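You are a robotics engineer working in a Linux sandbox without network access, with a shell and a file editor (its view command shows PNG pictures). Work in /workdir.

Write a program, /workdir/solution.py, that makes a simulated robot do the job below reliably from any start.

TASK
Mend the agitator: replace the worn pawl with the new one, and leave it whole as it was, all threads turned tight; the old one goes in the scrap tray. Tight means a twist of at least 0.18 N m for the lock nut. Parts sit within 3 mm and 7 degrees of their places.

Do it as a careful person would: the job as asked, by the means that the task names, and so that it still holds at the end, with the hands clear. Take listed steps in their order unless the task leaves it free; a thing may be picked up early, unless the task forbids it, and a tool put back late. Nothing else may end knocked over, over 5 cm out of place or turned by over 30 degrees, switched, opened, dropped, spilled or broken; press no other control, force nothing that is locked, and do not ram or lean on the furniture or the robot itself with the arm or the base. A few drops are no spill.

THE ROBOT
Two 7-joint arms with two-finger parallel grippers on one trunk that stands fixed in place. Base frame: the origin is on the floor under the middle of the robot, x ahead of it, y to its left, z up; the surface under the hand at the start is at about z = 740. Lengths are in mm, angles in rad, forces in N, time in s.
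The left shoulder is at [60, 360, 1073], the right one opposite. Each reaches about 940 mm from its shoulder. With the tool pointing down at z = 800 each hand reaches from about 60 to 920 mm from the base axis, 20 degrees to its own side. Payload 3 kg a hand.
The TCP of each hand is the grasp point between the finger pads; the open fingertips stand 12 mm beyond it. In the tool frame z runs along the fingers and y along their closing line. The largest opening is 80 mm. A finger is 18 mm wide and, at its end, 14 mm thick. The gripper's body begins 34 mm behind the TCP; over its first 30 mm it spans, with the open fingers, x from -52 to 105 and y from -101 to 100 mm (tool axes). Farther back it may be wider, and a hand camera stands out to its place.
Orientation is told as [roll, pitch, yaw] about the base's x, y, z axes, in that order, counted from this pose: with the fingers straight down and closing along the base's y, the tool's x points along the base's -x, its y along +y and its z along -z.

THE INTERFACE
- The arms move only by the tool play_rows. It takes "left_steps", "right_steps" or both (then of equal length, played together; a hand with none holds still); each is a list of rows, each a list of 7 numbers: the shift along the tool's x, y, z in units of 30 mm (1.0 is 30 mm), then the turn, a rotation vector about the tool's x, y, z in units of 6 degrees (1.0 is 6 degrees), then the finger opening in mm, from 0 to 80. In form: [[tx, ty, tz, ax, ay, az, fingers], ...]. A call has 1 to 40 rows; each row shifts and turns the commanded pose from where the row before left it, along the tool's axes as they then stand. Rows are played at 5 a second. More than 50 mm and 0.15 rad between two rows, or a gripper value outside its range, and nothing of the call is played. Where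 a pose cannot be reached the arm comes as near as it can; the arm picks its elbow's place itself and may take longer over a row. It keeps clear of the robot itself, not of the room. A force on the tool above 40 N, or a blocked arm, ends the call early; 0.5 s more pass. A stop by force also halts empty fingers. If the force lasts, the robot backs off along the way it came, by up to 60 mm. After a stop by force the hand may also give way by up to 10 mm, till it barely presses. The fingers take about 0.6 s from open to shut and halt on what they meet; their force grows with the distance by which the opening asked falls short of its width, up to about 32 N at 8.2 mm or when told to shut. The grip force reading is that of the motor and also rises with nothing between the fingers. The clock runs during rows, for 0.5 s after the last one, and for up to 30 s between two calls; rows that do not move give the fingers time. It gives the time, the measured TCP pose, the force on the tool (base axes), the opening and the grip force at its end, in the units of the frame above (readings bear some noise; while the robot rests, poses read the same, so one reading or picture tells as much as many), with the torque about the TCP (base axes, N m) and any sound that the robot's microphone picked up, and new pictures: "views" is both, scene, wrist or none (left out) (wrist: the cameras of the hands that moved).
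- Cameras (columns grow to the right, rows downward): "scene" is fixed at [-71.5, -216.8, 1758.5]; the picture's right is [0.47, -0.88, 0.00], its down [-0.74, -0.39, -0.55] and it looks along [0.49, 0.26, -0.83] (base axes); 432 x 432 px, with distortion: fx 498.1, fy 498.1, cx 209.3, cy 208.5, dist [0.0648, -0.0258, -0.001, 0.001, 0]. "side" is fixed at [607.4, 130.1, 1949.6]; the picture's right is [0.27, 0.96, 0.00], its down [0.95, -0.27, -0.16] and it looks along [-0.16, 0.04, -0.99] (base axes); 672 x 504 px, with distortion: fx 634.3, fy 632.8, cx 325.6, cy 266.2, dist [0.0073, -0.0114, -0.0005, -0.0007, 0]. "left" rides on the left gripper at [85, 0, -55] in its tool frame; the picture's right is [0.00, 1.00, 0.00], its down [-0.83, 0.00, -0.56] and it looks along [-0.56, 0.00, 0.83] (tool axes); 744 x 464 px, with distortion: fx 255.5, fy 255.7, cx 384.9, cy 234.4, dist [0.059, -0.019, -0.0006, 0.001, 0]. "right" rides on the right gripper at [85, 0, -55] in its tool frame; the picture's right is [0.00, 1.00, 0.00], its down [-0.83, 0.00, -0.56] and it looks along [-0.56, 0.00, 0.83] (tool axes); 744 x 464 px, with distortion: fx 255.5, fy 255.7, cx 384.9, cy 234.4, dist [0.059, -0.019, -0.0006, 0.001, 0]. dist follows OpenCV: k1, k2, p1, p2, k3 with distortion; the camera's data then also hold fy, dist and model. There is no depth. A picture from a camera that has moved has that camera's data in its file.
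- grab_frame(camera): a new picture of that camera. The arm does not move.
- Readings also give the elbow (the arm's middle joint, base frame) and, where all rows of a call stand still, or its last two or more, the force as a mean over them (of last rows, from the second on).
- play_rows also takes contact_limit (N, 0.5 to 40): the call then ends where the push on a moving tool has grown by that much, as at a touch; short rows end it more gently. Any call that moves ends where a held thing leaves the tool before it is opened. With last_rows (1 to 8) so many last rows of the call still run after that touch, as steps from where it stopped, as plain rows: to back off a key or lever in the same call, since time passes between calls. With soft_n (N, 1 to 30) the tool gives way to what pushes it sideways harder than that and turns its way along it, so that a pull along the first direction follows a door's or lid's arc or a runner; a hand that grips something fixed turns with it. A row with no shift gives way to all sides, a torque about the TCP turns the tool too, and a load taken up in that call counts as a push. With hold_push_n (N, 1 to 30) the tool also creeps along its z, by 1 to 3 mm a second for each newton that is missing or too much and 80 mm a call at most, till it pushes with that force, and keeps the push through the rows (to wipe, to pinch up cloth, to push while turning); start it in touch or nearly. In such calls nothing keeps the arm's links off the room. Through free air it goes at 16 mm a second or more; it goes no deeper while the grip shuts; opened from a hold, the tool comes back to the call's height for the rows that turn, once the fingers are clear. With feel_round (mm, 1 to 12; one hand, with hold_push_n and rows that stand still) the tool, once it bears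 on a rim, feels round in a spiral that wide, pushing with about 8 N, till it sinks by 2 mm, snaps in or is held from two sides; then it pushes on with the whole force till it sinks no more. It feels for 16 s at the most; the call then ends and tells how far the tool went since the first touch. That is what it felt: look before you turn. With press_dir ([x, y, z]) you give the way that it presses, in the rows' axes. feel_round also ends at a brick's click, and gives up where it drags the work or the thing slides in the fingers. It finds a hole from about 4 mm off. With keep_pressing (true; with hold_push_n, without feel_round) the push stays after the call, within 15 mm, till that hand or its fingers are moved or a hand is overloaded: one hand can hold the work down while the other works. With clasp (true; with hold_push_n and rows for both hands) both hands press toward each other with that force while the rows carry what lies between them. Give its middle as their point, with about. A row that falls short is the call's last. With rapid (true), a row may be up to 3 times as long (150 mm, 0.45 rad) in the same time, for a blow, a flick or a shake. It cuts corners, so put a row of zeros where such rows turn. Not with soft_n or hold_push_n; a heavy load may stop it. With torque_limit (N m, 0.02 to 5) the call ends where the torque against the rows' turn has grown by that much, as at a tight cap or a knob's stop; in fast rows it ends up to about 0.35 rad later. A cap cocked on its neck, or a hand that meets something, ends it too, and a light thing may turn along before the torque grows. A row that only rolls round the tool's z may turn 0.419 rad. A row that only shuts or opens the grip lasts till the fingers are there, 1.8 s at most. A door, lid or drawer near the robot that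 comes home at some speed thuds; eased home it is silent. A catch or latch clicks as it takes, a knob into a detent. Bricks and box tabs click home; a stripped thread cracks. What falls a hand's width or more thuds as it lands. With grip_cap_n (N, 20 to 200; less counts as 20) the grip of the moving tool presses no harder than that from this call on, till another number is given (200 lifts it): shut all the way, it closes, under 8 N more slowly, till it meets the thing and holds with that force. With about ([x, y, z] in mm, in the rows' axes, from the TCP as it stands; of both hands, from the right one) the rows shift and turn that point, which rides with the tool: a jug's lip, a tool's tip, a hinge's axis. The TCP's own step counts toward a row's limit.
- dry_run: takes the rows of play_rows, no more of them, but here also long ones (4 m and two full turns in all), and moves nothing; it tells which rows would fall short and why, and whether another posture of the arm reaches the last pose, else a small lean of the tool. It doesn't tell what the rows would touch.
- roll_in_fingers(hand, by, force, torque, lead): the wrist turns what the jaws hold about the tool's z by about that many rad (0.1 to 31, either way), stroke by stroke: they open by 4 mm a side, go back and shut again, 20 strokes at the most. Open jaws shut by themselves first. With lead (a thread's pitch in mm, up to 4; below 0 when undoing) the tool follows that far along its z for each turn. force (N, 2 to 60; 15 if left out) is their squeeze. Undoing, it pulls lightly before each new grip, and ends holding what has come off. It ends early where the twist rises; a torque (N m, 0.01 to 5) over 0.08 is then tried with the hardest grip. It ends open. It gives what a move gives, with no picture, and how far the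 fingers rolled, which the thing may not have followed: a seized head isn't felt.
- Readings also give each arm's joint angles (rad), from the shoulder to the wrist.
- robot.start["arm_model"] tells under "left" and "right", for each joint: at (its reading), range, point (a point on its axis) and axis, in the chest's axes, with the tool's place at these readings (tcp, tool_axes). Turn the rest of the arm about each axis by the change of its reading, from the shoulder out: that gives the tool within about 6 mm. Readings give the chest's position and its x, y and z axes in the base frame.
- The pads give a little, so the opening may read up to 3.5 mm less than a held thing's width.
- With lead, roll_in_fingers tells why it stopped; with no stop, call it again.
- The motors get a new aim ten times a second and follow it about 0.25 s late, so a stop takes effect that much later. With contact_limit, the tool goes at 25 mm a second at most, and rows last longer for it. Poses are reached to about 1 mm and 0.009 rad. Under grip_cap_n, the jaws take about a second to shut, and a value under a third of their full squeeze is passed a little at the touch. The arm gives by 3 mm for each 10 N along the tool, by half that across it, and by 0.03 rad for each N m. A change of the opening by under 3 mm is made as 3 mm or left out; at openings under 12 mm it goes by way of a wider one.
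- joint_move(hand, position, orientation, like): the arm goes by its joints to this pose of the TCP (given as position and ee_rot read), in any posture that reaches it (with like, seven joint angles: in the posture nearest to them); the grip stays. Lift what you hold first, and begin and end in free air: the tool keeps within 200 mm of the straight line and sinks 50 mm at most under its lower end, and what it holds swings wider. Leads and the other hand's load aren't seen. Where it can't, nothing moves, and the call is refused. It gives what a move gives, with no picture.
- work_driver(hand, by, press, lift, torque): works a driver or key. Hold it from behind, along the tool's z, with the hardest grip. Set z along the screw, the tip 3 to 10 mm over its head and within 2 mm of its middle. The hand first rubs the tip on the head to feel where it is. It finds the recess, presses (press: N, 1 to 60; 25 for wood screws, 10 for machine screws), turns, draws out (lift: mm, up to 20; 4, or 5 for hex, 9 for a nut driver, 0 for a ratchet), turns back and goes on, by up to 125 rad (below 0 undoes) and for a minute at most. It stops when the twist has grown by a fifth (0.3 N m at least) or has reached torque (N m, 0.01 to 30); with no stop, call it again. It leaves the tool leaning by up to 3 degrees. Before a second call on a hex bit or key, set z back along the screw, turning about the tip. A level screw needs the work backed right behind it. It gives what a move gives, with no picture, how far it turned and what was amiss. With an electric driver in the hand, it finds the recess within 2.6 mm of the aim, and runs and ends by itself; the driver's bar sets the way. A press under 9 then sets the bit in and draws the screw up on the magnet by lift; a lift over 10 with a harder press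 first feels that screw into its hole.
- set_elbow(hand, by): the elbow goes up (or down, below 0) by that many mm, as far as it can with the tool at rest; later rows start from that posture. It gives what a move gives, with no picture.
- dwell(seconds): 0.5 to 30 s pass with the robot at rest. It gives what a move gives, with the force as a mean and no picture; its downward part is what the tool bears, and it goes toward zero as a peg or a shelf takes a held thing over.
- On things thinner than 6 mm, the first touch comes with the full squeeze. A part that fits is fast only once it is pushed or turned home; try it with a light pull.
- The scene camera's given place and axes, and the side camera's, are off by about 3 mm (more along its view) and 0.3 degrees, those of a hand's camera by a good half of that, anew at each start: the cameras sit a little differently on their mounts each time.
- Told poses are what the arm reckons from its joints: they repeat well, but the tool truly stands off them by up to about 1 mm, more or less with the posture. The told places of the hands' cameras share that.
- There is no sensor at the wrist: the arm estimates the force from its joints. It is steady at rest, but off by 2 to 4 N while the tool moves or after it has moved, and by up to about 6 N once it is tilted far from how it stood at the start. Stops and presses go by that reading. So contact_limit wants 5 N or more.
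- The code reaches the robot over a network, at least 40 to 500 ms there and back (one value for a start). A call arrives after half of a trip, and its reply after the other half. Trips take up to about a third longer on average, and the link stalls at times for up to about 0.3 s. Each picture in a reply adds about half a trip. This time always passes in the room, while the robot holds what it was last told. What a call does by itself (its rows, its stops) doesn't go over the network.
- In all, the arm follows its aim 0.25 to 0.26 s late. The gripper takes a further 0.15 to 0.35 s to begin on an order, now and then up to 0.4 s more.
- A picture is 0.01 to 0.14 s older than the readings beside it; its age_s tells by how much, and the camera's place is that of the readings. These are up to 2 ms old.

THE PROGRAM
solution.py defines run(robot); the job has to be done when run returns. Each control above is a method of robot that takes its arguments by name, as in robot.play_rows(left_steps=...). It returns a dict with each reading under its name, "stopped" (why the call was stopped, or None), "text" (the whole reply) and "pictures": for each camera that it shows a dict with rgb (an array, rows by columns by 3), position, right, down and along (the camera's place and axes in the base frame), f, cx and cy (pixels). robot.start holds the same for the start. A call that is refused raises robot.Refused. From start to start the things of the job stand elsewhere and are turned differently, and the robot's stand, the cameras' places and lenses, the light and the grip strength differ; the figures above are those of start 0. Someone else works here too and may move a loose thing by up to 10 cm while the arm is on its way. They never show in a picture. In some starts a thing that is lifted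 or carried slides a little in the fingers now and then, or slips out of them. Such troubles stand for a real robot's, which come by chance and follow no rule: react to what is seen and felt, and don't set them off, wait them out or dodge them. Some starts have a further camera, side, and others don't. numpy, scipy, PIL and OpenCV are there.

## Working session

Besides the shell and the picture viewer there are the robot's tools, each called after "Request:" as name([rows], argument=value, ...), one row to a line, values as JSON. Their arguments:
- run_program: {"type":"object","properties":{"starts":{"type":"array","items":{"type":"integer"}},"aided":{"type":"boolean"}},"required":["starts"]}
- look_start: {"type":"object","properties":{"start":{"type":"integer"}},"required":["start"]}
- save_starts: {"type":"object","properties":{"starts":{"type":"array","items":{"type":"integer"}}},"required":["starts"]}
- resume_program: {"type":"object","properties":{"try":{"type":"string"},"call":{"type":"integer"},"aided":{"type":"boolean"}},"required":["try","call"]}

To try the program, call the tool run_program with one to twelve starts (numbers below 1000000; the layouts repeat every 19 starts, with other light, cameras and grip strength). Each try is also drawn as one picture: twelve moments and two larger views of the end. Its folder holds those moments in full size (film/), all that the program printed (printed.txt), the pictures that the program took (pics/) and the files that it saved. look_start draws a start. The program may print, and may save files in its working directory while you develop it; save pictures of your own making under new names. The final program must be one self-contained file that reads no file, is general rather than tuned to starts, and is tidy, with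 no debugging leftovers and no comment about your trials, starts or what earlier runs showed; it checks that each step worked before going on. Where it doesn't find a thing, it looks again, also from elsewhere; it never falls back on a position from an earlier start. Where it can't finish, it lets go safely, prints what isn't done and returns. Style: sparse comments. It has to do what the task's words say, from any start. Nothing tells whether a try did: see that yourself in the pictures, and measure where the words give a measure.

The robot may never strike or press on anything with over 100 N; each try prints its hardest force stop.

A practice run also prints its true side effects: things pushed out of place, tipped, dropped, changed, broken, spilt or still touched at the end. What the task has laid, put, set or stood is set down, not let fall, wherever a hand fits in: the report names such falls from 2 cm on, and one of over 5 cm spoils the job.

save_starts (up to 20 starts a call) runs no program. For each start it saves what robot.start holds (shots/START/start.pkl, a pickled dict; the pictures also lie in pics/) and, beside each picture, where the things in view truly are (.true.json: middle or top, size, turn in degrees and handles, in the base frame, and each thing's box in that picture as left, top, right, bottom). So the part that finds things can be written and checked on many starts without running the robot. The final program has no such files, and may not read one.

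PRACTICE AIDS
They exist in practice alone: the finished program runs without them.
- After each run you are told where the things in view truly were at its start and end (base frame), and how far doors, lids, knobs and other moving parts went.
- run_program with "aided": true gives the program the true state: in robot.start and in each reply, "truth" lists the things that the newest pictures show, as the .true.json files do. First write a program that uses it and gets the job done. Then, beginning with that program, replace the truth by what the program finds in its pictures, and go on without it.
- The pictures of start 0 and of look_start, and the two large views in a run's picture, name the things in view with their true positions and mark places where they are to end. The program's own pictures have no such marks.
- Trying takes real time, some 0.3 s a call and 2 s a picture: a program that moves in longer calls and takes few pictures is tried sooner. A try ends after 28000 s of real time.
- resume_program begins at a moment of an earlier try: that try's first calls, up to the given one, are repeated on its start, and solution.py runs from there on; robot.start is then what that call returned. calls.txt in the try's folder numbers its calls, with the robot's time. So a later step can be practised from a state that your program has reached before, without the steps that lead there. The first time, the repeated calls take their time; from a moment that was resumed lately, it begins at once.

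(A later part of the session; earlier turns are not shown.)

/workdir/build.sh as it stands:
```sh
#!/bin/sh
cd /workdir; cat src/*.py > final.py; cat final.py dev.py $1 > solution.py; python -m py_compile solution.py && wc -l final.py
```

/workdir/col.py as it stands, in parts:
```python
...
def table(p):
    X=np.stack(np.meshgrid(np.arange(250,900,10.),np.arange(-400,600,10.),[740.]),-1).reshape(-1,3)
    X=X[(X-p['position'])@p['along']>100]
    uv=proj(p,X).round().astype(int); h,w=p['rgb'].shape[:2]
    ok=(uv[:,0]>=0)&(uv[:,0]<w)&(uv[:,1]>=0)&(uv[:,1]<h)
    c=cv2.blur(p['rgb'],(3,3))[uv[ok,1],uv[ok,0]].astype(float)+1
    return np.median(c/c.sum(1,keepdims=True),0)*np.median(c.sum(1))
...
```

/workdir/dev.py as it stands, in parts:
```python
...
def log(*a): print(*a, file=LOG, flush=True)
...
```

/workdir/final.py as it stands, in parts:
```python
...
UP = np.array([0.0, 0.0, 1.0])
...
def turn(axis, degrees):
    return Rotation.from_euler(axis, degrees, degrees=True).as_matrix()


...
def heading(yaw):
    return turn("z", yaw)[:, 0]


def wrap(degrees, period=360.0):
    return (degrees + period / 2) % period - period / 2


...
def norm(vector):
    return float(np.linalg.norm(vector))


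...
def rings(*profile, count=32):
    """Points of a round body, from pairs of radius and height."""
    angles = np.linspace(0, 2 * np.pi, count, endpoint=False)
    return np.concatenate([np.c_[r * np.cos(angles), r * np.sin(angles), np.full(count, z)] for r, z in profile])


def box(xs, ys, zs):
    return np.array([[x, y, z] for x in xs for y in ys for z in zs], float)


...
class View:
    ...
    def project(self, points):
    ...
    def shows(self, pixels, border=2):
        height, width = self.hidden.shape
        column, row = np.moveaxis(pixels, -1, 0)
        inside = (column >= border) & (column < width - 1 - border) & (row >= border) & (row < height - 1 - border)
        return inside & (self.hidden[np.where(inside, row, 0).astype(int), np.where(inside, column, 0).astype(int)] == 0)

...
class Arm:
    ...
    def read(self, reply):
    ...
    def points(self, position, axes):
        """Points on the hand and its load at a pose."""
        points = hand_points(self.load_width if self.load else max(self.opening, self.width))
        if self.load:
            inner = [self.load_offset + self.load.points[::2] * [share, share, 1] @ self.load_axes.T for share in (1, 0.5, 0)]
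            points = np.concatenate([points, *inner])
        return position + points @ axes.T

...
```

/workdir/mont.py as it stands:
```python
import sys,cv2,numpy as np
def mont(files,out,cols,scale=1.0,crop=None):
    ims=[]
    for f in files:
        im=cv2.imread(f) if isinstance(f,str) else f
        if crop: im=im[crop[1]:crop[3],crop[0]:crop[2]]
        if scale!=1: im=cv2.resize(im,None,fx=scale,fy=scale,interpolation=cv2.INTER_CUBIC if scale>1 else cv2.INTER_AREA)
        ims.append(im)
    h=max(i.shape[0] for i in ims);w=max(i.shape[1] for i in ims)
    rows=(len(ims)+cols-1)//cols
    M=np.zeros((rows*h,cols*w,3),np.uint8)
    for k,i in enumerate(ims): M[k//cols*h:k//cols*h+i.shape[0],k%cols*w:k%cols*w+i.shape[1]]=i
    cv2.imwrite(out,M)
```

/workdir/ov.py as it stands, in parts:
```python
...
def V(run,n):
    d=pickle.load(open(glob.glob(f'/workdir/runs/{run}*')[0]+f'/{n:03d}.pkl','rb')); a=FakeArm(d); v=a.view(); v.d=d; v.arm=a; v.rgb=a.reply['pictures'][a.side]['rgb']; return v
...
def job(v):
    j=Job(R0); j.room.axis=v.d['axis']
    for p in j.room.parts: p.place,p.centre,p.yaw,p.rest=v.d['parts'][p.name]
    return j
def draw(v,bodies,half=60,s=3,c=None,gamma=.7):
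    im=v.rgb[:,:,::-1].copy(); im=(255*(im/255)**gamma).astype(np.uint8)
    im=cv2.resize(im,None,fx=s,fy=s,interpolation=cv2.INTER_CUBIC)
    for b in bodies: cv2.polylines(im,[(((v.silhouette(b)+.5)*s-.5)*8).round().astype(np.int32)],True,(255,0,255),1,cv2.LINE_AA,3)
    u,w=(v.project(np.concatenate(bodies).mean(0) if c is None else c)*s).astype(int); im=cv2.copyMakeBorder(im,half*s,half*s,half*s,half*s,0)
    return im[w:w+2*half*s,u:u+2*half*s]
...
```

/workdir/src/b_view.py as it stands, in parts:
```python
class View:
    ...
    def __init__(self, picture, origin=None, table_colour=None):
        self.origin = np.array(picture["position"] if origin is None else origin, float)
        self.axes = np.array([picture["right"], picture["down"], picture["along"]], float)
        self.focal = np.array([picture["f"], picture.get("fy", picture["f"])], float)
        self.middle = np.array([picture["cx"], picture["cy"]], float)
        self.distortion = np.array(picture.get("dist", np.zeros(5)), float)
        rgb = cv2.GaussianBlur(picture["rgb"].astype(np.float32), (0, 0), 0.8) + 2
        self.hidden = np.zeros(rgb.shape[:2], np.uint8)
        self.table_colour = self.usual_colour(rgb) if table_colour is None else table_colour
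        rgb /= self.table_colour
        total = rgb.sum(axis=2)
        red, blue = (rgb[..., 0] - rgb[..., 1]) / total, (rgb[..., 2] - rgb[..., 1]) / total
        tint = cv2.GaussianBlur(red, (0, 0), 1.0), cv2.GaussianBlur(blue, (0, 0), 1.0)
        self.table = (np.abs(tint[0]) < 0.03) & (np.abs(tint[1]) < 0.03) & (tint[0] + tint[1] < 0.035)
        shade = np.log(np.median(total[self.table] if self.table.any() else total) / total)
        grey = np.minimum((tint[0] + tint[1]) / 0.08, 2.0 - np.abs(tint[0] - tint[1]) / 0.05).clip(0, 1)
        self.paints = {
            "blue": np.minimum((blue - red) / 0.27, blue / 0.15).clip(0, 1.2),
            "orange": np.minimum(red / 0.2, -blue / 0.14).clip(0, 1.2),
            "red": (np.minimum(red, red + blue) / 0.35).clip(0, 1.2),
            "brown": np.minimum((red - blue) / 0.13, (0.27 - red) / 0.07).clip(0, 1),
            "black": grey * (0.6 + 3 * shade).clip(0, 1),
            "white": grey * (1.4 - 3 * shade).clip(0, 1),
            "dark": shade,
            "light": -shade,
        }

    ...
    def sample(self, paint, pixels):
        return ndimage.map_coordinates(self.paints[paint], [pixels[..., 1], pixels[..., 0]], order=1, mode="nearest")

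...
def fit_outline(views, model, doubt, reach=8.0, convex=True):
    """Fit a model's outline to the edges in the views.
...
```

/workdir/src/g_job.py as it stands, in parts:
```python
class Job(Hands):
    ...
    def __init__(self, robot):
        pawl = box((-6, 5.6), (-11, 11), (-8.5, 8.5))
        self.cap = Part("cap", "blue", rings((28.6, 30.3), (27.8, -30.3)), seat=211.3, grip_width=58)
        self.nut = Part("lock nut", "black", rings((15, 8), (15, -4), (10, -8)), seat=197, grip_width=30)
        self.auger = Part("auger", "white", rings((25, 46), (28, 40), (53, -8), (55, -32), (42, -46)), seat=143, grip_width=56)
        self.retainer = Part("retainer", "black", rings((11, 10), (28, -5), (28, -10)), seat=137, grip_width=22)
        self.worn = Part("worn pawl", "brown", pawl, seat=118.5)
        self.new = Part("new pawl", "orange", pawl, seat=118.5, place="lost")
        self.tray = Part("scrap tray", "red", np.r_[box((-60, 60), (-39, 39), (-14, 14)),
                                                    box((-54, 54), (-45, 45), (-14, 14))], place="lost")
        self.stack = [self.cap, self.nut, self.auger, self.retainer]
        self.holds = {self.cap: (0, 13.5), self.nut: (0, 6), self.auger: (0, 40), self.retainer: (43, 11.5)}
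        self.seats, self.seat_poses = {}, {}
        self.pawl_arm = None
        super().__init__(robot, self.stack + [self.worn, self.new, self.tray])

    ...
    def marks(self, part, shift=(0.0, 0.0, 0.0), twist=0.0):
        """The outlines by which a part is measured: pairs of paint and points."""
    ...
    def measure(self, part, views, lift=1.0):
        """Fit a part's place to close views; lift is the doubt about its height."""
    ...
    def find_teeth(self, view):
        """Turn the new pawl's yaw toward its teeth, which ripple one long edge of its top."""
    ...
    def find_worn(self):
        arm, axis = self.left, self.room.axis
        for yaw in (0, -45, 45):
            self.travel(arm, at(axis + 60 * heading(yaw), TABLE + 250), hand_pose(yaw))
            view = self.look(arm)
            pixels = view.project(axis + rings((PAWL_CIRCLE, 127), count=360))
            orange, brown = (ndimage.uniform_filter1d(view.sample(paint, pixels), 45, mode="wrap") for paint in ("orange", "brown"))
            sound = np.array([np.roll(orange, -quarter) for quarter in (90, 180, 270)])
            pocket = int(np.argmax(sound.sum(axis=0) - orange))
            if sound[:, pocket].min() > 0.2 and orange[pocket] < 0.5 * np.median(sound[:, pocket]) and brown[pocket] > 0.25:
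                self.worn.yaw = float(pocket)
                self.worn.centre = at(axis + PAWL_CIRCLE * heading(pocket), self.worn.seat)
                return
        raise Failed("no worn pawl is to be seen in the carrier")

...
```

View /workdir/v/a.png

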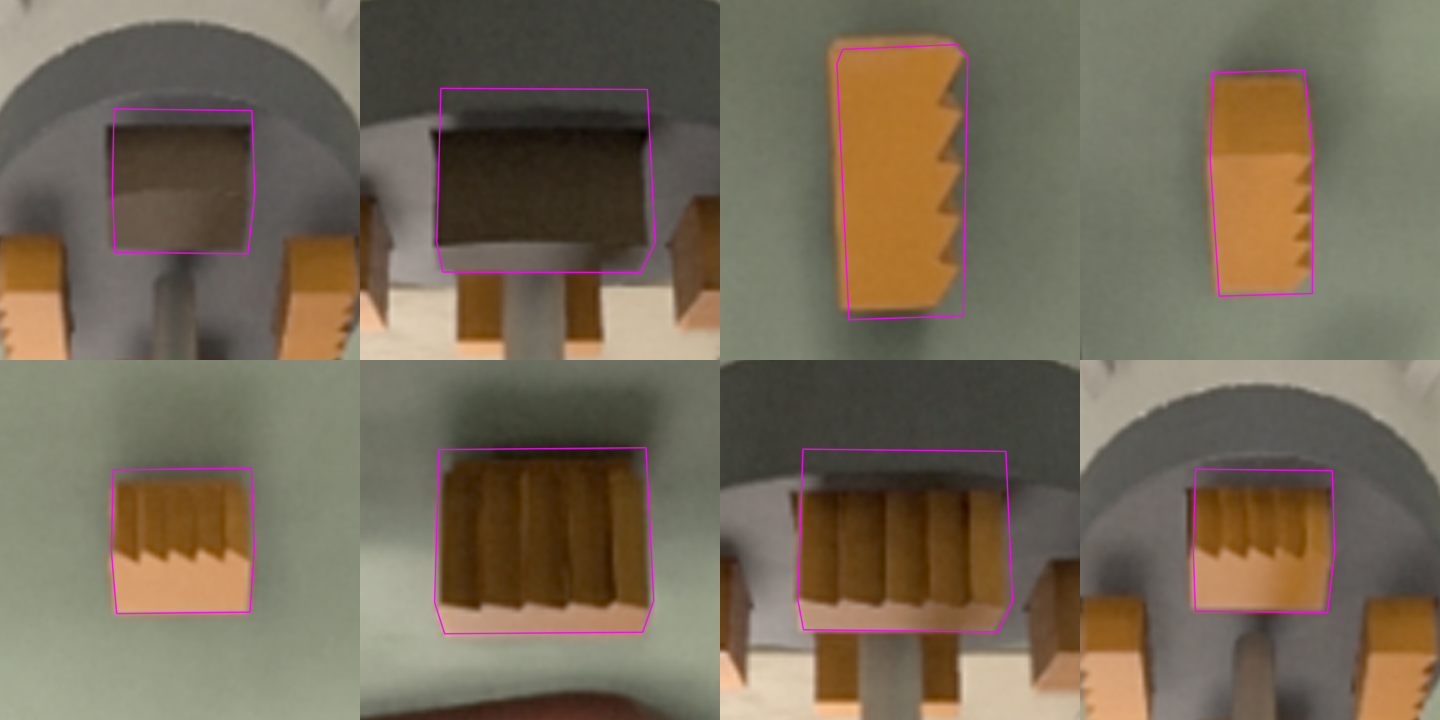

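```bash
cd /workdir && cat > t.py <<'E'
from ov import *
def stats(v,c,yaw,label):
    rgb=cv2.GaussianBlur(v.rgb.astype(np.float32),(0,0),.8)+2; rgb/=v.table_colour
    tot=rgb.sum(2); lev=np.median(tot[v.table])/3
    R=turn('z',yaw)
    for nm,pts in (('top',box((-3,0,2),(-7,-3,0,3,7),(8.5,))),('face',box((5,),(-7,-3,0,3,7),(0,3,5))),('back',box((-6,),(-7,-3,0,3,7),(0,3,5)))):
        n={'top':UP,'face':R[:,0],'back':-R[:,0]}[nm]
        if (v.origin-c)@n<0.25*norm(v.origin-c): continue
        px=v.project(c+pts@R.T); px=px[v.shows(px)].round().astype(int)
        if not len(px): continue
        col=np.median(rgb[px[:,1],px[:,0]],0); t=col.sum()
        print(label,nm,'rel',col/lev,'red %.2f blue %.2f  abs %.2f'%((col[0]-col[1])/t,(col[2]-col[1])/t,(col[0]-col[2])/lev))
for n in (18,19,20,24,25,27,28,30,31):
    v=V('017',n)
    nm='worn pawl' if n<22 else 'new pawl'
    t=v.d['truth'][nm]
    stats(v,np.array(t[0]),t[1],f'{n} {nm}')
    if n in (18,19,31):
        for y in (0,90,270): stats(v,np.array([610,210,858.5])+26*heading(y),y,f'{n} sound{y}')
E
python t.py; cat vw.py | head -40; ls runs/014_start0 runs/014_start2 runs/015_start0 | head -120 | tr '\n' ' '
```

```text
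18 worn pawl top rel [0.74 0.55 0.53] red 0.11 blue -0.01  abs 0.21
18 sound0 top rel [0.71 0.61 0.65] red 0.05 blue 0.02  abs 0.06
18 sound0 back rel [0.68 0.59 0.64] red 0.05 blue 0.03  abs 0.03
18 sound90 top rel [1.54 0.84 0.36] red 0.26 blue -0.18  abs 1.18
18 sound270 top rel [1.79 1.02 0.51] red 0.23 blue -0.16  abs 1.28
19 worn pawl top rel [0.55 0.41 0.38] red 0.11 blue -0.02  abs 0.17
19 worn pawl face rel [0.42 0.29 0.25] red 0.13 blue -0.05  abs 0.17
19 sound0 top rel [0.78 0.63 0.58] red 0.08 blue -0.02  abs 0.20
19 sound0 back rel [0.63 0.48 0.49] red 0.09 blue 0.01  abs 0.13
19 sound90 top rel [1.38 0.78 0.47] red 0.23 blue -0.12  abs 0.91
19 sound270 top rel [1.74 1.09 0.84] red 0.18 blue -0.07  abs 0.89
20 worn pawl top rel [0.62 0.51 0.56] red 0.06 blue 0.03  abs 0.06
20 worn pawl face rel [0.24 0.18 0.13] red 0.12 blue -0.09  abs 0.12
24 new pawl top rel [1.52 0.79 0.27] red 0.28 blue -0.20  abs 1.25
25 new pawl top rel [1.71 0.93 0.44] red 0.25 blue -0.16  abs 1.27
27 new pawl top rel [1.68 1.02 0.76] red 0.19 blue -0.08  abs 0.92
27 new pawl face rel [0.81 0.42 0.13] red 0.29 blue -0.21  abs 0.68
28 new pawl top rel [1.91 1.26 1.13] red 0.15 blue -0.03  abs 0.79
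28 new pawl face rel [0.57 0.28 0.07] red 0.32 blue -0.23  abs 0.50
30 new pawl top rel [1.11 0.71 0.6 ] red 0.17 blue -0.05  abs 0.51
30 new pawl face rel [0.51 0.26 0.09] red 0.30 blue -0.20  abs 0.43
31 new pawl top rel [1.34 0.78 0.52] red 0.21 blue -0.10  abs 0.83
31 new pawl face rel [0.78 0.38 0.09] red 0.32 blue -0.23  abs 0.68
31 sound0 top rel [0.82 0.62 0.57] red 0.10 blue -0.02  abs 0.25
31 sound0 back rel [0.69 0.51 0.48] red 0.11 blue -0.02  abs 0.21
31 sound90 top rel [1.43 0.81 0.47] red 0.23 blue -0.13  abs 0.96
31 sound270 top rel [1.69 1.07 0.85] red 0.17 blue -0.06  abs 0.84
import sys,cv2,numpy as np,pickle
from mont import mont
def L(f):
    d=pickle.load(open(f,'rb')); p=d['pic']
    if 'rgb' not in p: p['rgb']=cv2.imdecode(p['png'],1)
    return d
def show(fs,out,cols=2,scale=1,crop=None):
    ims=[]
    for f in fs:
        im=L(f)['pic']['rgb'][:,:,::-1].copy()
        if crop: im=im[crop[1]:crop[3],crop[0]:crop[2]].copy()
        cv2.putText(im,f.split('/')[-1][:-4],(4,14),0,.5,(0,255,255)); ims.append(im)
    mont(ims,out,cols,scale)
runs/014_start0: auger_carried.pkl auger_down.pkl auger_grip.pkl auger_on_near.pkl auger_on_over.pkl auger_up.pkl calls.txt cap_before.pkl cap_carried.pkl cap_down.pkl cap_grip.pkl cap_up.pkl film film.png log.txt new_above.pkl new_done.pkl new_grip.pkl new_seated.pkl nut_carried.pkl nut_down.pkl nut_grip.pkl nut_on_near.pkl nut_on_over.pkl nut_up.pkl pawl_carried.pkl pawl_down.pkl pawl_grip.pkl pawl_near.pkl pawl_over.pkl pawl_up.pkl pics pockets_over.pkl printed.txt ret_carried.pkl ret_down.pkl ret_grip.pkl ret_on_near.pkl ret_on_over.pkl ret_on_top.pkl ret_up.pkl solution.py staged_near.pkl staged_over.pkl survey-179.pkl survey-90.pkl survey0.pkl survey90.pkl tray_over.pkl worn_carried.pkl worn_down.pkl worn_grip.pkl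 worn_near.pkl worn_up.pkl  runs/014_start2: auger_carried.pkl auger_down.pkl auger_grip.pkl auger_on_near.pkl auger_on_over.pkl auger_up.pkl calls.txt cap_before.pkl cap_carried.pkl cap_down.pkl cap_grip.pkl cap_up.pkl film film.png log.txt nut_carried.pkl nut_down.pkl nut_grip.pkl nut_on_near.pkl nut_on_over.pkl nut_up.pkl pawl_carried.pkl pawl_down.pkl pawl_grip.pkl pawl_near.pkl pawl_over.pkl pawl_up.pkl pics printed.txt ret_on_over.pkl solution.py survey-179.pkl survey-90.pkl survey0.pkl survey90.pkl  runs/015_start0: auger_above.pkl auger_done.pkl auger_near.pkl auger_over.pkl auger_regrip.pkl auger_seated.pkl calls.txt cap_above.pkl cap_done.pkl cap_near.pkl cap_over.pkl cap_regrip.pkl film film.png log.txt nut_above.pkl nut_done.pkl nut_near.pkl nut_over.pkl nut_regrip.pkl nut_roll0.pkl nut_roll1.pkl nut_roll2.pkl nut_seated.pkl pics pockets_after.pkl 
```

```bash
cd /workdir && python - <<'E'
import re
p='src/b_view.py'; s=open(p).read()
s=s.replace('''        shade = np.log(np.median(total[self.table] if self.table.any() else total) / total)
''','''        level = np.median(total[self.table] if self.table.any() else total)
        shade, warmth = np.log(level / total), 3 * (rgb[..., 0] - rgb[..., 2]) / level
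''')
s=s.replace('''"orange": np.minimum(red / 0.2, -blue / 0.14).clip(0, 1.2),''','''"orange": np.minimum(warmth / 0.7, (0.06 - blue - 0.3 * red) / 0.04).clip(0, 1.2),''')
s=s.replace('''"brown": np.minimum((red - blue) / 0.13, (0.27 - red) / 0.07).clip(0, 1),''','''"brown": np.minimum((red - blue) / 0.13, np.minimum((0.27 - red) / 0.07, (0.4 - warmth) / 0.1)).clip(0, 1),''')
open(p,'w').write(s)
p='src/g_job.py'; s=open(p).read()
s=s.replace('''pawl = box((-6, 5.6), (-11, 11), (-8.5, 8.5))''','''pawl = np.r_[box((-6, 5.6), (-11, 11), (-6.5, 8.5)), box((-4.7, 4.3), (-9.7, 9.7), (-8.5,))]''')
s=s.replace('''            if sound[:, pocket].min() > 0.2 and orange[pocket] < 0.5 * np.median(sound[:, pocket]) and brown[pocket] > 0.25:''','''            if np.median(sound[:, pocket]) > max(0.5, 2 * orange[pocket]) and brown[pocket] > 0.2:''')
open(p,'w').write(s)
E
./build.sh; cat > t.py <<'E'
from ov import *
ims=[]
for ns,nm,lift in (((19,20),'worn',1),((24,25),'new',1),((27,28),'new',1),((31,30),'new',3)):
    vs=[V('017',n) for n in ns]; j=job(V('017',max(ns))); p=getattr(j,nm)
    t=vs[0].d['truth'][p.name]
    ok=j.measure(p,vs,lift)
    print(ns,ok,p.centre-t[0],wrap(p.yaw-t[1]), fit_outline(vs,lambda c:j.marks(p,c[:3],c[3]),(3,3,1,8)))
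    if ns==(24,25):
        j.find_teeth(vs[0]); print(p.facing_known,p.yaw,t)
    for v in vs:
        ims.append(draw(v,[b for _,b in j.marks(p)],half=45,s=4,c=p.centre))
v=V('017',18); px=v.project(v.d['axis']+rings((26,127),count=360))
for pa in ('orange','brown'): print(ndimage.uniform_filter1d(v.sample(pa,px),45,mode='wrap')[::15])
mont(ims,'v/a.png',4,.8)
E
python t.py; sed -n 1,60p vt3.py
```

```text
1266 final.py
(19, 20) True [-0.74 -0.86  0.14] 0.5217684770730102 (array([ 0.02,  0.02, -0.02, -0.03]), 0.7563451776649747)
(24, 25) True [-0.14 -1.53  0.69] 178.70888185856944 (array([-0.01, -0.  ,  0.05,  0.04]), 0.7961165048543689)
True 120.70888185856938 ([427.0, -99.0, 748.0], 122.0, 0)
(27, 28) True [ 0.41 -0.26  0.36] 0.21868015838734323 (array([ 0.01,  0.01, -0.  ,  0.11]), 0.96)
(31, 30) True [-1.12 -0.62  0.53] 0.7897934601793963 (array([-0.  ,  0.  , -0.01,  0.04]), 0.8771929824561403)
[0.45 0.43 0.41 0.12 0.45 0.85 1.2  1.   0.6  0.2  0.11 0.21 0.3  0.22 0.12 0.19 0.57 0.97 1.2  0.87 0.47 0.17 0.2  0.22]
[0.15 0.14 0.1  0.11 0.05 0.05 0.   0.04 0.04 0.07 0.35 0.66 0.91 0.64 0.34 0.08 0.03 0.03 0.   0.04 0.04 0.08 0.11 0.16]
import vt,vt2
from vt import *
exec(open('src/d_part.py').read())
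vt.cal=vt2.cal=lambda view,p,R: fit_outline([view],lambda c:[('dark',p+(P*[1,sg,1]-c)@R.T) for sg in (1,-1)],[2,2,2],reach=12,convex=False)
from vt2 import V,draw
import glob,time
PARTS={'softener cap':Part('cap','blue',rings((28.6,30.3),(27.8,-30.3)),True),
'lock nut':Part('nut','black',rings((15,8),(15,-4),(10,-8)),True),
'agitator auger':Part('auger','white',rings((25,46),(28,40),(53,-8),(55,-32),(42,-46)),True),
'pawl retainer':Part('ret','black',rings((11,10),(28,-5),(28,-10)),True),
'new pawl':Part('new','orange',box((-6,5.5),(-11,11),(-8.5,8.5))),
'scrap tray':Part('tray','red',np.r_[box((-60,60),(-39,39),(-14,14)),box((-54,54),(-45,45),(-14,14))])}
if __name__=='__main__':
  t0=time.time();k=0
  for D in ('014_start0','015_start0','014_start2'):
    for f in sorted(glob.glob(f'runs/{D}/*.pkl'),key=os.path.getmtime):
        v=V(f); T=v.d['truth']; o=''; k+=1
        for n,p in PARTS.items():
            t=T.get(n); c=np.array(t[0]) if t else None
            ontab=t and c[2]-p.half_height<743
            vis=ontab and v.shows(v.project(c+p.points)).all()
            S=[s for s in p.sightings(v) if s[0]>.5]
            good=[s for s in S if t and norm(s[1]-c)<25]
            if good: o+=f' {p.name}:{good[0][0]:.2f}/{norm(good[0][1]-c):.0f}'
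            elif vis: o+=f' [{p.name} MISS]'
            for s in S:
                if not(t and norm(s[1]-c)<25): o+=f' <{p.name} FALSE {s[0]:.2f}>'
        print(f[5:-4],o)
  print((time.time()-t0)/k)
```

```bash
cd /workdir; nproc
```

```text
2
```

Request:
run_program(starts=[5,6,9,16], aided=true)

```text
start 5: the program ran to its end; ended at 742 s after 260 calls; force stops 0; side effects: none; picture: runs/018_start5/film.png
truly, at the start (base frame, mm): new pawl middle [448.0, -94.0, 748.0], turned -163.0 degrees; agitator auger middle [610.0, 210.0, 883.0], turned -90.0 degrees; softener cap middle [610.0, 210.0, 952.0], turned -90.0 degrees; scrap tray top [632.0, -97.0, 744.0], turned 65.0 degrees; scrap tray middle [632.0, -97.0, 754.0], turned 65.0 degrees; agitator base middle [610.0, 210.0, 847.0], turned -90.0 degrees
truly, at the end (base frame, mm): new pawl middle [584.0, 210.0, 858.0], turned 179.0 degrees; agitator auger middle [610.0, 211.0, 883.0], turned -84.0 degrees; lock nut middle [610.0, 210.0, 937.0], turned -29.0 degrees; softener cap middle [591.0, 463.0, 770.0], turned -59.0 degrees; worn pawl middle [642.0, -100.0, 750.0], turned 160.0 degrees; scrap tray top [632.0, -97.0, 744.0], turned 65.0 degrees
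Stopped: the cap slipped out of the fingers.
Not done: refit the cap.

start 6: the program ran to its end; ended at 814 s after 275 calls; force stops 0; side effects: none; picture: runs/018_start6/film.png
truly, at the start (base frame, mm): new pawl middle [580.0, 107.0, 748.0], turned -48.0 degrees; agitator auger middle [610.0, 260.0, 883.0], turned -90.0 degrees; softener cap middle [610.0, 260.0, 952.0], turned -90.0 degrees; scrap tray top [590.0, -93.0, 744.0], turned -2.0 degrees; agitator base middle [610.0, 260.0, 847.0], turned -90.0 degrees
truly, at the end (base frame, mm): new pawl middle [583.0, 261.0, 858.0], turned 180.0 degrees; agitator auger middle [610.0, 259.0, 883.0], turned -90.0 degrees; softener cap middle [610.0, 260.0, 952.0], turned -90.0 degrees; worn pawl middle [591.0, -105.0, 750.0], turned 100.0 degrees; scrap tray top [590.0, -93.0, 744.0], turned -2.0 degrees
The agitator is mended.

start 9: the program ran to its end; ended at 281 s after 50 calls; force stops 0; side effects: none; picture: runs/018_start9/film.png
truly, at the start (base frame, mm): new pawl middle [525.0, -64.0, 748.0], turned 104.0 degrees; agitator auger middle [610.0, 160.0, 883.0], turned -90.0 degrees; softener cap middle [610.0, 160.0, 952.0], turned -90.0 degrees; scrap tray top [684.0, -19.0, 744.0], turned -180.0 degrees; agitator base middle [610.0, 160.0, 847.0], turned -90.0 degrees; scrap tray middle [684.0, -19.0, 754.0], turned -180.0 degrees
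truly, at the end (base frame, mm): new pawl middle [525.0, -64.0, 748.0], turned 104.0 degrees; agitator auger middle [610.0, 160.0, 883.0], turned -90.0 degrees; lock nut middle [595.0, 336.0, 748.0], turned -81.0 degrees; softener cap middle [570.0, 450.0, 770.0], turned -90.0 degrees; scrap tray top [684.0, -19.0, 744.0], turned -180.0 degrees
Stopped: the lock nut slipped out of the fingers.
Not done: take off the lock nut; take off the auger; take off the retainer; find the worn pawl; put the worn pawl in the scrap tray; fit the new pawl; refit the retainer; refit the auger; refit the lock nut; refit the cap.

start 16: the program ran to its end; ended at 539 s after 219 calls; force stops 0; side effects: none; picture: runs/018_start16/film.png
truly, at the start (base frame, mm): new pawl middle [423.0, -5.0, 748.0], turned 131.0 degrees; agitator auger middle [510.0, 160.0, 883.0], turned -90.0 degrees; softener cap middle [510.0, 160.0, 952.0], turned -90.0 degrees; scrap tray top [479.0, -151.0, 744.0], turned -11.0 degrees; agitator base middle [510.0, 160.0, 847.0], turned -90.0 degrees
truly, at the end (base frame, mm): new pawl middle [484.0, 159.0, 858.0], turned 180.0 degrees; agitator auger middle [509.0, 160.0, 883.0], turned -150.0 degrees; lock nut middle [492.0, 412.0, 748.0], turned 67.0 degrees; softener cap middle [447.0, 457.0, 770.0], turned -91.0 degrees; worn pawl middle [481.0, -140.0, 750.0], turned -100.0 degrees; scrap tray top [479.0, -151.0, 744.0], turned -11.0 degrees
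Stopped: the lock nut slipped out of the fingers.
Not done: refit the lock nut; refit the cap.
```

```bash
cd /workdir; ls runs | tail -5
```

```text
017_start4
018_start16
018_start5
018_start6
018_start9
```

```bash
cd /workdir; for s in 5 9 16; do echo == $s; grep -n -B12 -A6 -m1 '^!!' runs/018_start$s/log.txt | cut -c1-330; done
```

```text
== 5
370-  #249 726s l play [638.1 479.6 850.4] y-0 l0 w80.0 F[ 0.  -0.3 -0.6] q[-0.6  0.5  0.3  2.1 -0.3  0.6 -0. ] {'views': 'wrist'} 
371-    pic 50 
372-  #250 728s l play [569.8 480.  832.3] y-0 l-0 w80.0 F[ 0.5 -0.9 -0.4] q[-0.6  0.4  0.3  2.3 -0.3  0.5 -0. ]  
373-  #251 728s l play [569.9 480.1 832.3] y-0 l-0 w80.0 F[-0.1 -0.8 -0.3] q[-0.6  0.4  0.3  2.3 -0.3  0.5 -0. ] {'views': 'wrist'} 
374-    pic 51 
375-* measure True pics [50, 51] match 0.98 cap table [569.5 480.4 769.6] yaw 0 ERR [-0.5  0.4 -0.4] 90 (0.0cpu)
376-* inspect True left yaw 0 lean 0 cap table [569.5 480.4 769.6] yaw 0 ERR [-0.5  0.4 -0.4] 90 (0.2cpu)
377-  #252 730s l play [569.5 480.8 790.8] y-0 l-0 w80.0 F[-0.2  1.  -0.5] q[-0.6  0.5  0.3  2.3 -0.4  0.4  0. ]  
378-  #253 731s l play [569.3 480.6 783.3] y-0 l-0 w80.0 F[ 0.5  1.4 -0.4] q[-0.6  0.5  0.3  2.3 -0.4  0.4  0. ] {'contact_limit': 6} 
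379-  #254 733s l play [569.3 480.4 783.3] y0 l-0 w57.5 F[ 0.8 -0.1  0. ] q[-0.6  0.5  0.3  2.3 -0.4  0.4  0. ]  
380-* close_on True [-0.2  0.  13.7] (0.0cpu)
381-  #256 735s l play [580.5 406.5 869.6] y-0 l-0 w5.0 F[ 0.9  0.1 -0.5] q[-0.5  0.3  0.4  2.3 -0.2  0.6  0.1]  stopped in row 5 (left hand): the held thing left the tool; the commanded pose is now the measured one
382:!! put_back Dropped the cap slipped out of the fingers
383-  #257 736s l play [580.2 407.2 869.1] y-0 l-0 w17.0 F[ 1.4  0.4 -0.7] q[-0.5  0.3  0.4  2.3 -0.2  0.6  0.1]  
384-  #258 738s r play [ 380.4 -520.3 1150.2] y0 l0 w50.2 F[ 0.1  3.  -1.1] q[-0.4 -0.6 -0.   2.5 -0.   1.3 -0.5]  
385-  #259 740s l play [ 580.5  406.6 1100.3] y-0 l-0 w17.0 F[1.5 0.  0.1] q[-0.6 -0.1  0.5  2.1  0.1  1.1 -0.1]  
386-  #260 742s l join [ 379.7  520.1 1149.6] y0 l0 w17.0 F[-0.2 -0.3 -0.8] q[-0.5 -0.6 -0.   2.5 -0.   1.3 -0.5]  
387-* withdraw DONE [] t=741.6 (0.0cpu)
== 9
64-  #36 72s l play [609.9 160.1 949.5] y-0 l0 w53.6 F[-0.3  1.7  0.4] q[ 0.3  0.3  0.1  2.1 -0.   0.8  0.4]  
65-  #37 74s l play [609.7 160.6 942.3] y0 l0 w53.6 F[0.8 1.2 0.4] q[ 0.3  0.3  0.1  2.1 -0.   0.8  0.4] {'contact_limit': 6} 
66-  #38 76s l play [609.8 160.4 942.1] y0 l0 w29.1 F[ 1.1  0.2 -0.3] q[ 0.3  0.3  0.1  2.1 -0.   0.8  0.4]  
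67-* close_on True [-0.2 -0.   6.1] (0.0cpu)
68-  #39 140s l roll [609.7 159.9 944.6] y81 l0 w45.3 F[0.8 1.4 0.9] q[ 0.4  0.3 -0.1  2.1  0.   0.8  1.7] {'by': -20, 'force': 30, 'lead': -1.25, 'torque': 1.0} fingers rolled: -13.963 | strokes: 5
69-  #40 203s l roll [609.8 160.8 947.2] y81 l-0 w45.3 F[ 0.5  0.3 -0.5] q[ 0.4  0.3 -0.1  2.1  0.   0.8  1.8] {'by': -20, 'force': 30, 'lead': -1.25} fingers rolled: -12.566 | strokes: 5
70-  #41 264s l roll [609.4 159.6 955. ] y81 l0 w29.4 F[ 1.   1.1 -1.3] q[ 0.4  0.2 -0.   2.1  0.   0.8  1.8] {'by': -20, 'force': 30, 'lead': -1.25} fingers rolled: -12.566 | strokes: 5 | stopped: it has come off its thread and is still held
71-  #42 266s l play [609.4 159.6 954.9] y81 l0 w29.1 F[ 0.9  1.1 -1.3] q[ 0.4  0.2 -0.   2.1  0.   0.8  1.8]  
72-  #43 268s l play [609.5 159.5 975.1] y81 l0 w29.1 F[ 1.  -0.2 -1.2] q[ 0.4  0.2 -0.   2.   0.   0.9  1.8]  
73-  #44 270s l play [609.  159.5 984.8] y81 l0 w29.1 F[ 0.1  1.6 -1.5] q[ 0.4  0.2 -0.   2.   0.   0.9  1.8]  
74-  #46 271s l play [ 608.9  159.8 1004.8] y81 l0 w29.1 F[ 0.8  1.1 -1. ] q[ 0.4  0.2 -0.   2.   0.   1.   1.8]  
75-  #47 274s l play [590.8 369.5 906.9] y42 l0 w0.0 F[1.3 0.  1.1] q[ 0.1  0.2 -0.1  2.3  0.   0.7  0.7]  heard: thud | stopped in row 9 (left hand): the held thing left the tool; the commanded pose is now the measured one
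76:!! put_on_table Dropped the lock nut slipped out of the fingers
77-!! take_off Dropped the lock nut slipped out of the fingers
78-  #48 276s l play [590.8 369.7 906.9] y42 l0 w12.1 F[1.3 0.9 0.8] q[ 0.1  0.2 -0.1  2.3  0.   0.7  0.7]  
79-  #49 278s l play [ 590.5  369.2 1100.2] y42 l0 w12.1 F[ 0.7  2.8 -1. ] q[ 0.1 -0.1 -0.1  2.1 -0.   1.1  0.7]  
80-  #50 281s l join [ 380.2  520.4 1149.6] y-0 l-0 w12.1 F[ 0.4  0.2 -0.1] q[-0.4 -0.6 -0.   2.5 -0.   1.3 -0.5]  
81-* withdraw DONE [] t=280.9 (0.0cpu)
== 16
315-  #207 522s l play [479.3 600.4 788. ] y30 l-0 w53.8 F[0.3 0.3 0.9] q[-0.3  0.4 -0.2  2.4  0.2  0.3 -0.1] {'views': 'wrist'} 
316-    pic 45 
317-* measure True pics [44, 45] match 0.62 lock nut table [478.4 600.4 747.2] yaw -69 ERR [-0.6  0.4 -0.8] 22 (0.0cpu)
318-* inspect True left yaw 30 lean 0 lock nut table [478.4 600.4 747.2] yaw -69 ERR [-0.6  0.4 -0.8] 22 (0.2cpu)
319-  #208 523s l play [477.9 599.7 761.1] y30 l-0 w53.8 F[-0.6  0.4  0.3] q[-0.3  0.5 -0.1  2.4  0.2  0.3 -0.2]  
320-  #209 524s l play [478.9 601.  764.4] y30 l-0 w53.8 F[ 0.1 -0.1  0.3] q[-0.3  0.5 -0.1  2.4  0.2  0.3 -0.2]  
321-  #210 525s l play [478.5 600.1 761.1] y30 l-0 w53.8 F[0.5 0.7 0.4] q[-0.3  0.5 -0.1  2.4  0.2  0.3 -0.2]  
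322-  #211 526s l play [478.7 600.3 753.1] y30 l0 w53.8 F[1.1 0.  0.3] q[-0.3  0.5 -0.1  2.4  0.2  0.3 -0.2] {'contact_limit': 6} 
323-  #212 528s l play [478.4 600.2 752.7] y30 l0 w29.1 F[ 0.8 -0.2 -0.2] q[-0.4  0.5 -0.1  2.4  0.2  0.3 -0.2]  
324-* close_on True [-0.1  0.   5.5] (0.0cpu)
325-  #214 530s l play [478.4 600.1 792.2] y30 l0 w29.1 F[-0.3  1.   0.1] q[-0.3  0.4 -0.2  2.4  0.2  0.3 -0.1]  
326-  #215 532s l play [497.3 328.8 926.8] y11 l-0 w0.0 F[-0.3  0.9  1. ] q[ 0.1 -0.1 -0.   2.6 -0.   0.6  0.3]  heard: thud | stopped in row 12 (left hand): the held thing left the tool; the commanded pose is now the measured one
327:!! insert Dropped the lock nut slipped out of the fingers
328-!! put_back Dropped the lock nut slipped out of the fingers
329-  #216 534s l play [497.4 328.9 926.4] y12 l-0 w12.0 F[-0.5  0.7  0.6] q[ 0.1 -0.1 -0.   2.6 -0.   0.6  0.3]  
330-  #217 535s r play [ 380.3 -520.4 1150.2] y-0 l-0 w49.9 F[ 0.1 -0.5  0.6] q[-0.4 -0.6 -0.   2.5 -0.   1.3 -0.5]  
331-  #218 537s l play [ 497.3  329.1 1100. ] y11 l-0 w12.0 F[-0.4 -0.4 -0.4] q[ 0.1 -0.4  0.   2.4 -0.   1.1  0.3]  
332-  #219 539s l join [ 379.7  520.5 1150.5] y0 l-0 w12.0 F[ 1.  -0.6  0.1] q[-0.4 -0.6 -0.   2.5 -0.   1.3 -0.5]  
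333-* withdraw DONE [] t=538.6 (0.0cpu)
```

```bash
cd /workdir && for s in 5 6 9 16; do echo == $s; grep "inhand\|^\* track\|False\|search\|hand_over" runs/018_start$s/log.txt | cut -c1-150; done
```

```text
== 5
* track new pawl table [446.4 -94.3 748.5] yaw 20 ERR [-1.6 -0.3  0.5] -177
* track scrap tray table [630.3 -98.1 754. ] yaw 60 ERR [-1.7 -1.1  0. ] -5
    pic 8 inhand err [ 0.1  0.5 -1.5] tilt 0
    pic 11 inhand err [-0.   0.5 -0.9] tilt 1
    pic 14 inhand err [ 0.   0.2 -0.6] tilt 0
    pic 17 inhand err [ 0.2 -0.2 -0.2] tilt 0
    pic 21 inhand err [-0.5 -0.1  0.1] tilt 34
    pic 22 inhand err [-0.4 -0.1  0.5] tilt 34
    pic 26 inhand err [ 0.6  0.2 -0.4] tilt 0
    pic 29 inhand err [ 0.8 -0.3 -0.9] tilt 0
    pic 34 inhand err [-1.2  0.1  0.4] tilt 0
    pic 40 inhand err [0.6 0.7 2.8] tilt 1
    pic 46 inhand err [-0.2  0.2 -0.8] tilt 0
== 6
* track new pawl table [579.5 104.  748.5] yaw 320 ERR [-0.5 -3.   0.5] 8
* track scrap tray table [590.7 -99.1 754. ] yaw 0
* track scrap tray table [589.4 -92.9 754. ] yaw 0
    pic 8 inhand err [ 0.1  0.2 -0.9] tilt 0
    pic 11 inhand err [ 0.3  0.4 -0.6] tilt 1
    pic 14 inhand err [-0.3 -0.2 -0.7] tilt 0
    pic 17 inhand err [-0.4 -0.2  0. ] tilt 1
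    pic 21 inhand err [-0.7  0.4  0.8] tilt 35
    pic 22 inhand err [-0.3 -0.2  1.1] tilt 35
    pic 26 inhand err [-0.2 -0.5  0.2] tilt 0
    pic 29 inhand err [ 1.2 -0.1  0. ] tilt 0
    pic 34 inhand err [-0.6 -0.5  1. ] tilt 0
    pic 40 inhand err [-0.5 -0.2 -0.3] tilt 0
    pic 46 inhand err [-0.4 -0.3 -0.6] tilt 0
    pic 52 inhand err [ 0.2  0.6 -0.3] tilt 0
== 9
* track new pawl table [526.1 -66.2 748.5] yaw 290 ERR [ 1.1 -2.2  0.5] -174
* track scrap tray table [683.9 -19.6 754. ] yaw 0 ERR [-0.1 -0.6  0. ] -180
    pic 8 inhand err [ 0.3  0.4 -1. ] tilt 0
== 16
* track new pawl table [423.3  -5.3 748.5] yaw 130 ERR [ 0.3 -0.3  0.5] -1
* track scrap tray table [ 478.4 -151.5  754. ] yaw 170 ERR [-0.6 -0.5  0. ] -179
    pic 8 inhand err [-0.1 -0.6 -1.5] tilt 0
    pic 11 inhand err [ 0.2 -1.1 -0.4] tilt 1
    pic 14 inhand err [-0.  -0.6  0.3] tilt 0
    pic 17 inhand err [-0.1 -0.3  0.8] tilt 0
    pic 21 inhand err [-1.1 -0.5 -0.5] tilt 35
    pic 22 inhand err [-1.1 -0.3  0.2] tilt 35
    pic 26 inhand err [-0.1 -1.1  1. ] tilt 0
    pic 29 inhand err [-1.   0.7  0.3] tilt 0
    pic 34 inhand err [-1.5  0.4  0.9] tilt 0
    pic 40 inhand err [ 0.7 -0.7  0.1] tilt 0
```

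```bash
cd /workdir && ls runs/018_start9 runs/018_start9/film | tr '\n' ' '; tail -5 runs/018_start9/calls.txt | cut -c1-200; python -c "
from PIL import Image
print(Image.open('runs/018_start9/film.png').size)"
```

```text
runs/018_start9: 001.pkl 002.pkl 003.pkl 004.pkl 005.pkl 006.pkl 007.pkl 008.pkl 009.pkl 010.pkl calls.txt film film.png log.txt pics printed.txt solution.py  runs/018_start9/film: 00_0s.png 01_14s.png 02_20s.png 03_31s.png 04_37s.png 05_51s.png 06_58s.png 07_71s.png 08_76s.png 09_203s.png 10_264s.png 11_281s.png 46 271.4 s play_rows
47 274.1 s play_rows
48 275.9 s play_rows
49 278.1 s play_rows
50 280.9 s joint_move
(1280, 1000)
```

View /workdir/runs/018_start16/film.png

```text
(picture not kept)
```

```bash
cd /workdir && cat > t.py <<'E'
from ov import *
ims=[]
for run,n in [('018_start5',k) for k in (8,11,14,17,21,26,29,34,40,46)]+[('018_start6',52),('018_start6',40)]:
    v=V(run,n); j=job(v); L=v.d['load']; p=[q for q in j.room.parts if q.name==L['name']][0]
    pts=v.d['p']+(L['offset']+p.points@L['axes'].T)@v.d['R'].T
    im=draw(v,[pts],half=130,s=2); cv2.putText(im,str(n),(6,26),0,.9,(0,255,255),2); ims.append(im)
mont(ims,'v/a.png',4,.7)
E
python t.py; grep -A14 "pic 40" runs/018_start5/log.txt | cut -c1-260
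```

```text
    pic 40 inhand err [0.6 0.7 2.8] tilt 1
  #208 502s l play [ 609.7  210.2 1048.3] y0 l0 w55.4 F[ 1.   0.  -2.3] q[ 0.   0.1  0.3  2.  -0.   1.   0.3]  
  #209 511s l play [609.5 210.2 927.9] y0 l0 w55.4 F[-0.2 -0.2 -0.9] q[ 0.   0.3  0.2  2.1 -0.1  0.8  0.3] {'contact_limit': 6} 
  #210 512s l play [610.4 209.9 924.7] y0 l0 w55.4 F[0.4 0.3 0. ] q[ 0.   0.3  0.2  2.1 -0.1  0.8  0.3] {'contact_limit': 6} stopped in row 4 (left hand): the force on the tool changed by as much as was asked; the commanded pose now lies on the row's line, as 
  #211 513s l play [609.6 210.  924.4] y-0 l-0 w55.4 F[ 0.2  0.3 -2.3] q[ 0.   0.3  0.2  2.1 -0.1  0.7  0.3] {'contact_limit': 6} stopped in row 3 (left hand): the force on the tool changed by as much as was asked; the commanded pose now lies on the row's line
  #212 522s l play [609.9 211.2 922.7] y-0 l0 w55.4 F[-1.1 -0.8 -0.2] q[ 0.   0.3  0.2  2.1 -0.1  0.7  0.3] {'hold_push_n': 10, 'feel_round': 4} the left tool went since the first touch: [-0.1, 1.3, -1.7] | stopped in row 5 (left hand): it sank and bears again
* insert DONE ['auger'] t=522.4 (0.2cpu)
  #213 524s l play [609.9 211.2 922.7] y-0 l0 w80.0 F[-0.3  0.2 -1.1] q[ 0.   0.3  0.2  2.1 -0.1  0.7  0.3]  
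  #214 525s l play [610.1 210.2 960. ] y-0 l0 w80.0 F[-0.2  0.1 -0.9] q[ 0.   0.2  0.3  2.1 -0.1  0.8  0.3]  
  #215 526s l play [609.9 210.  960.1] y-0 l0 w80.0 F[ 0.2  0.3 -0.6] q[ 0.   0.2  0.3  2.1 -0.1  0.8  0.3] {'views': 'wrist'} 
      truth new pawl [584.0, 210.0, 858.0] 179.0 0
      truth agitator auger [610.0, 211.0, 883.0] -84.0 0
    pic 41 
  #216 528s l play [677.6 209.5 979.3] y-0 l-0 w80.0 F[-0.7 -0.6 -0.2] q[ 0.   0.4  0.2  1.8 -0.1  1.   0.3]  
  #217 529s l play [677.7 209.9 979.1] y-0 l-0 w80.0 F[-0.7 -0.2 -0.9] q[ 0.   0.4  0.2  1.8 -0.1  1.   0.3] {'views': 'wrist'} 
```

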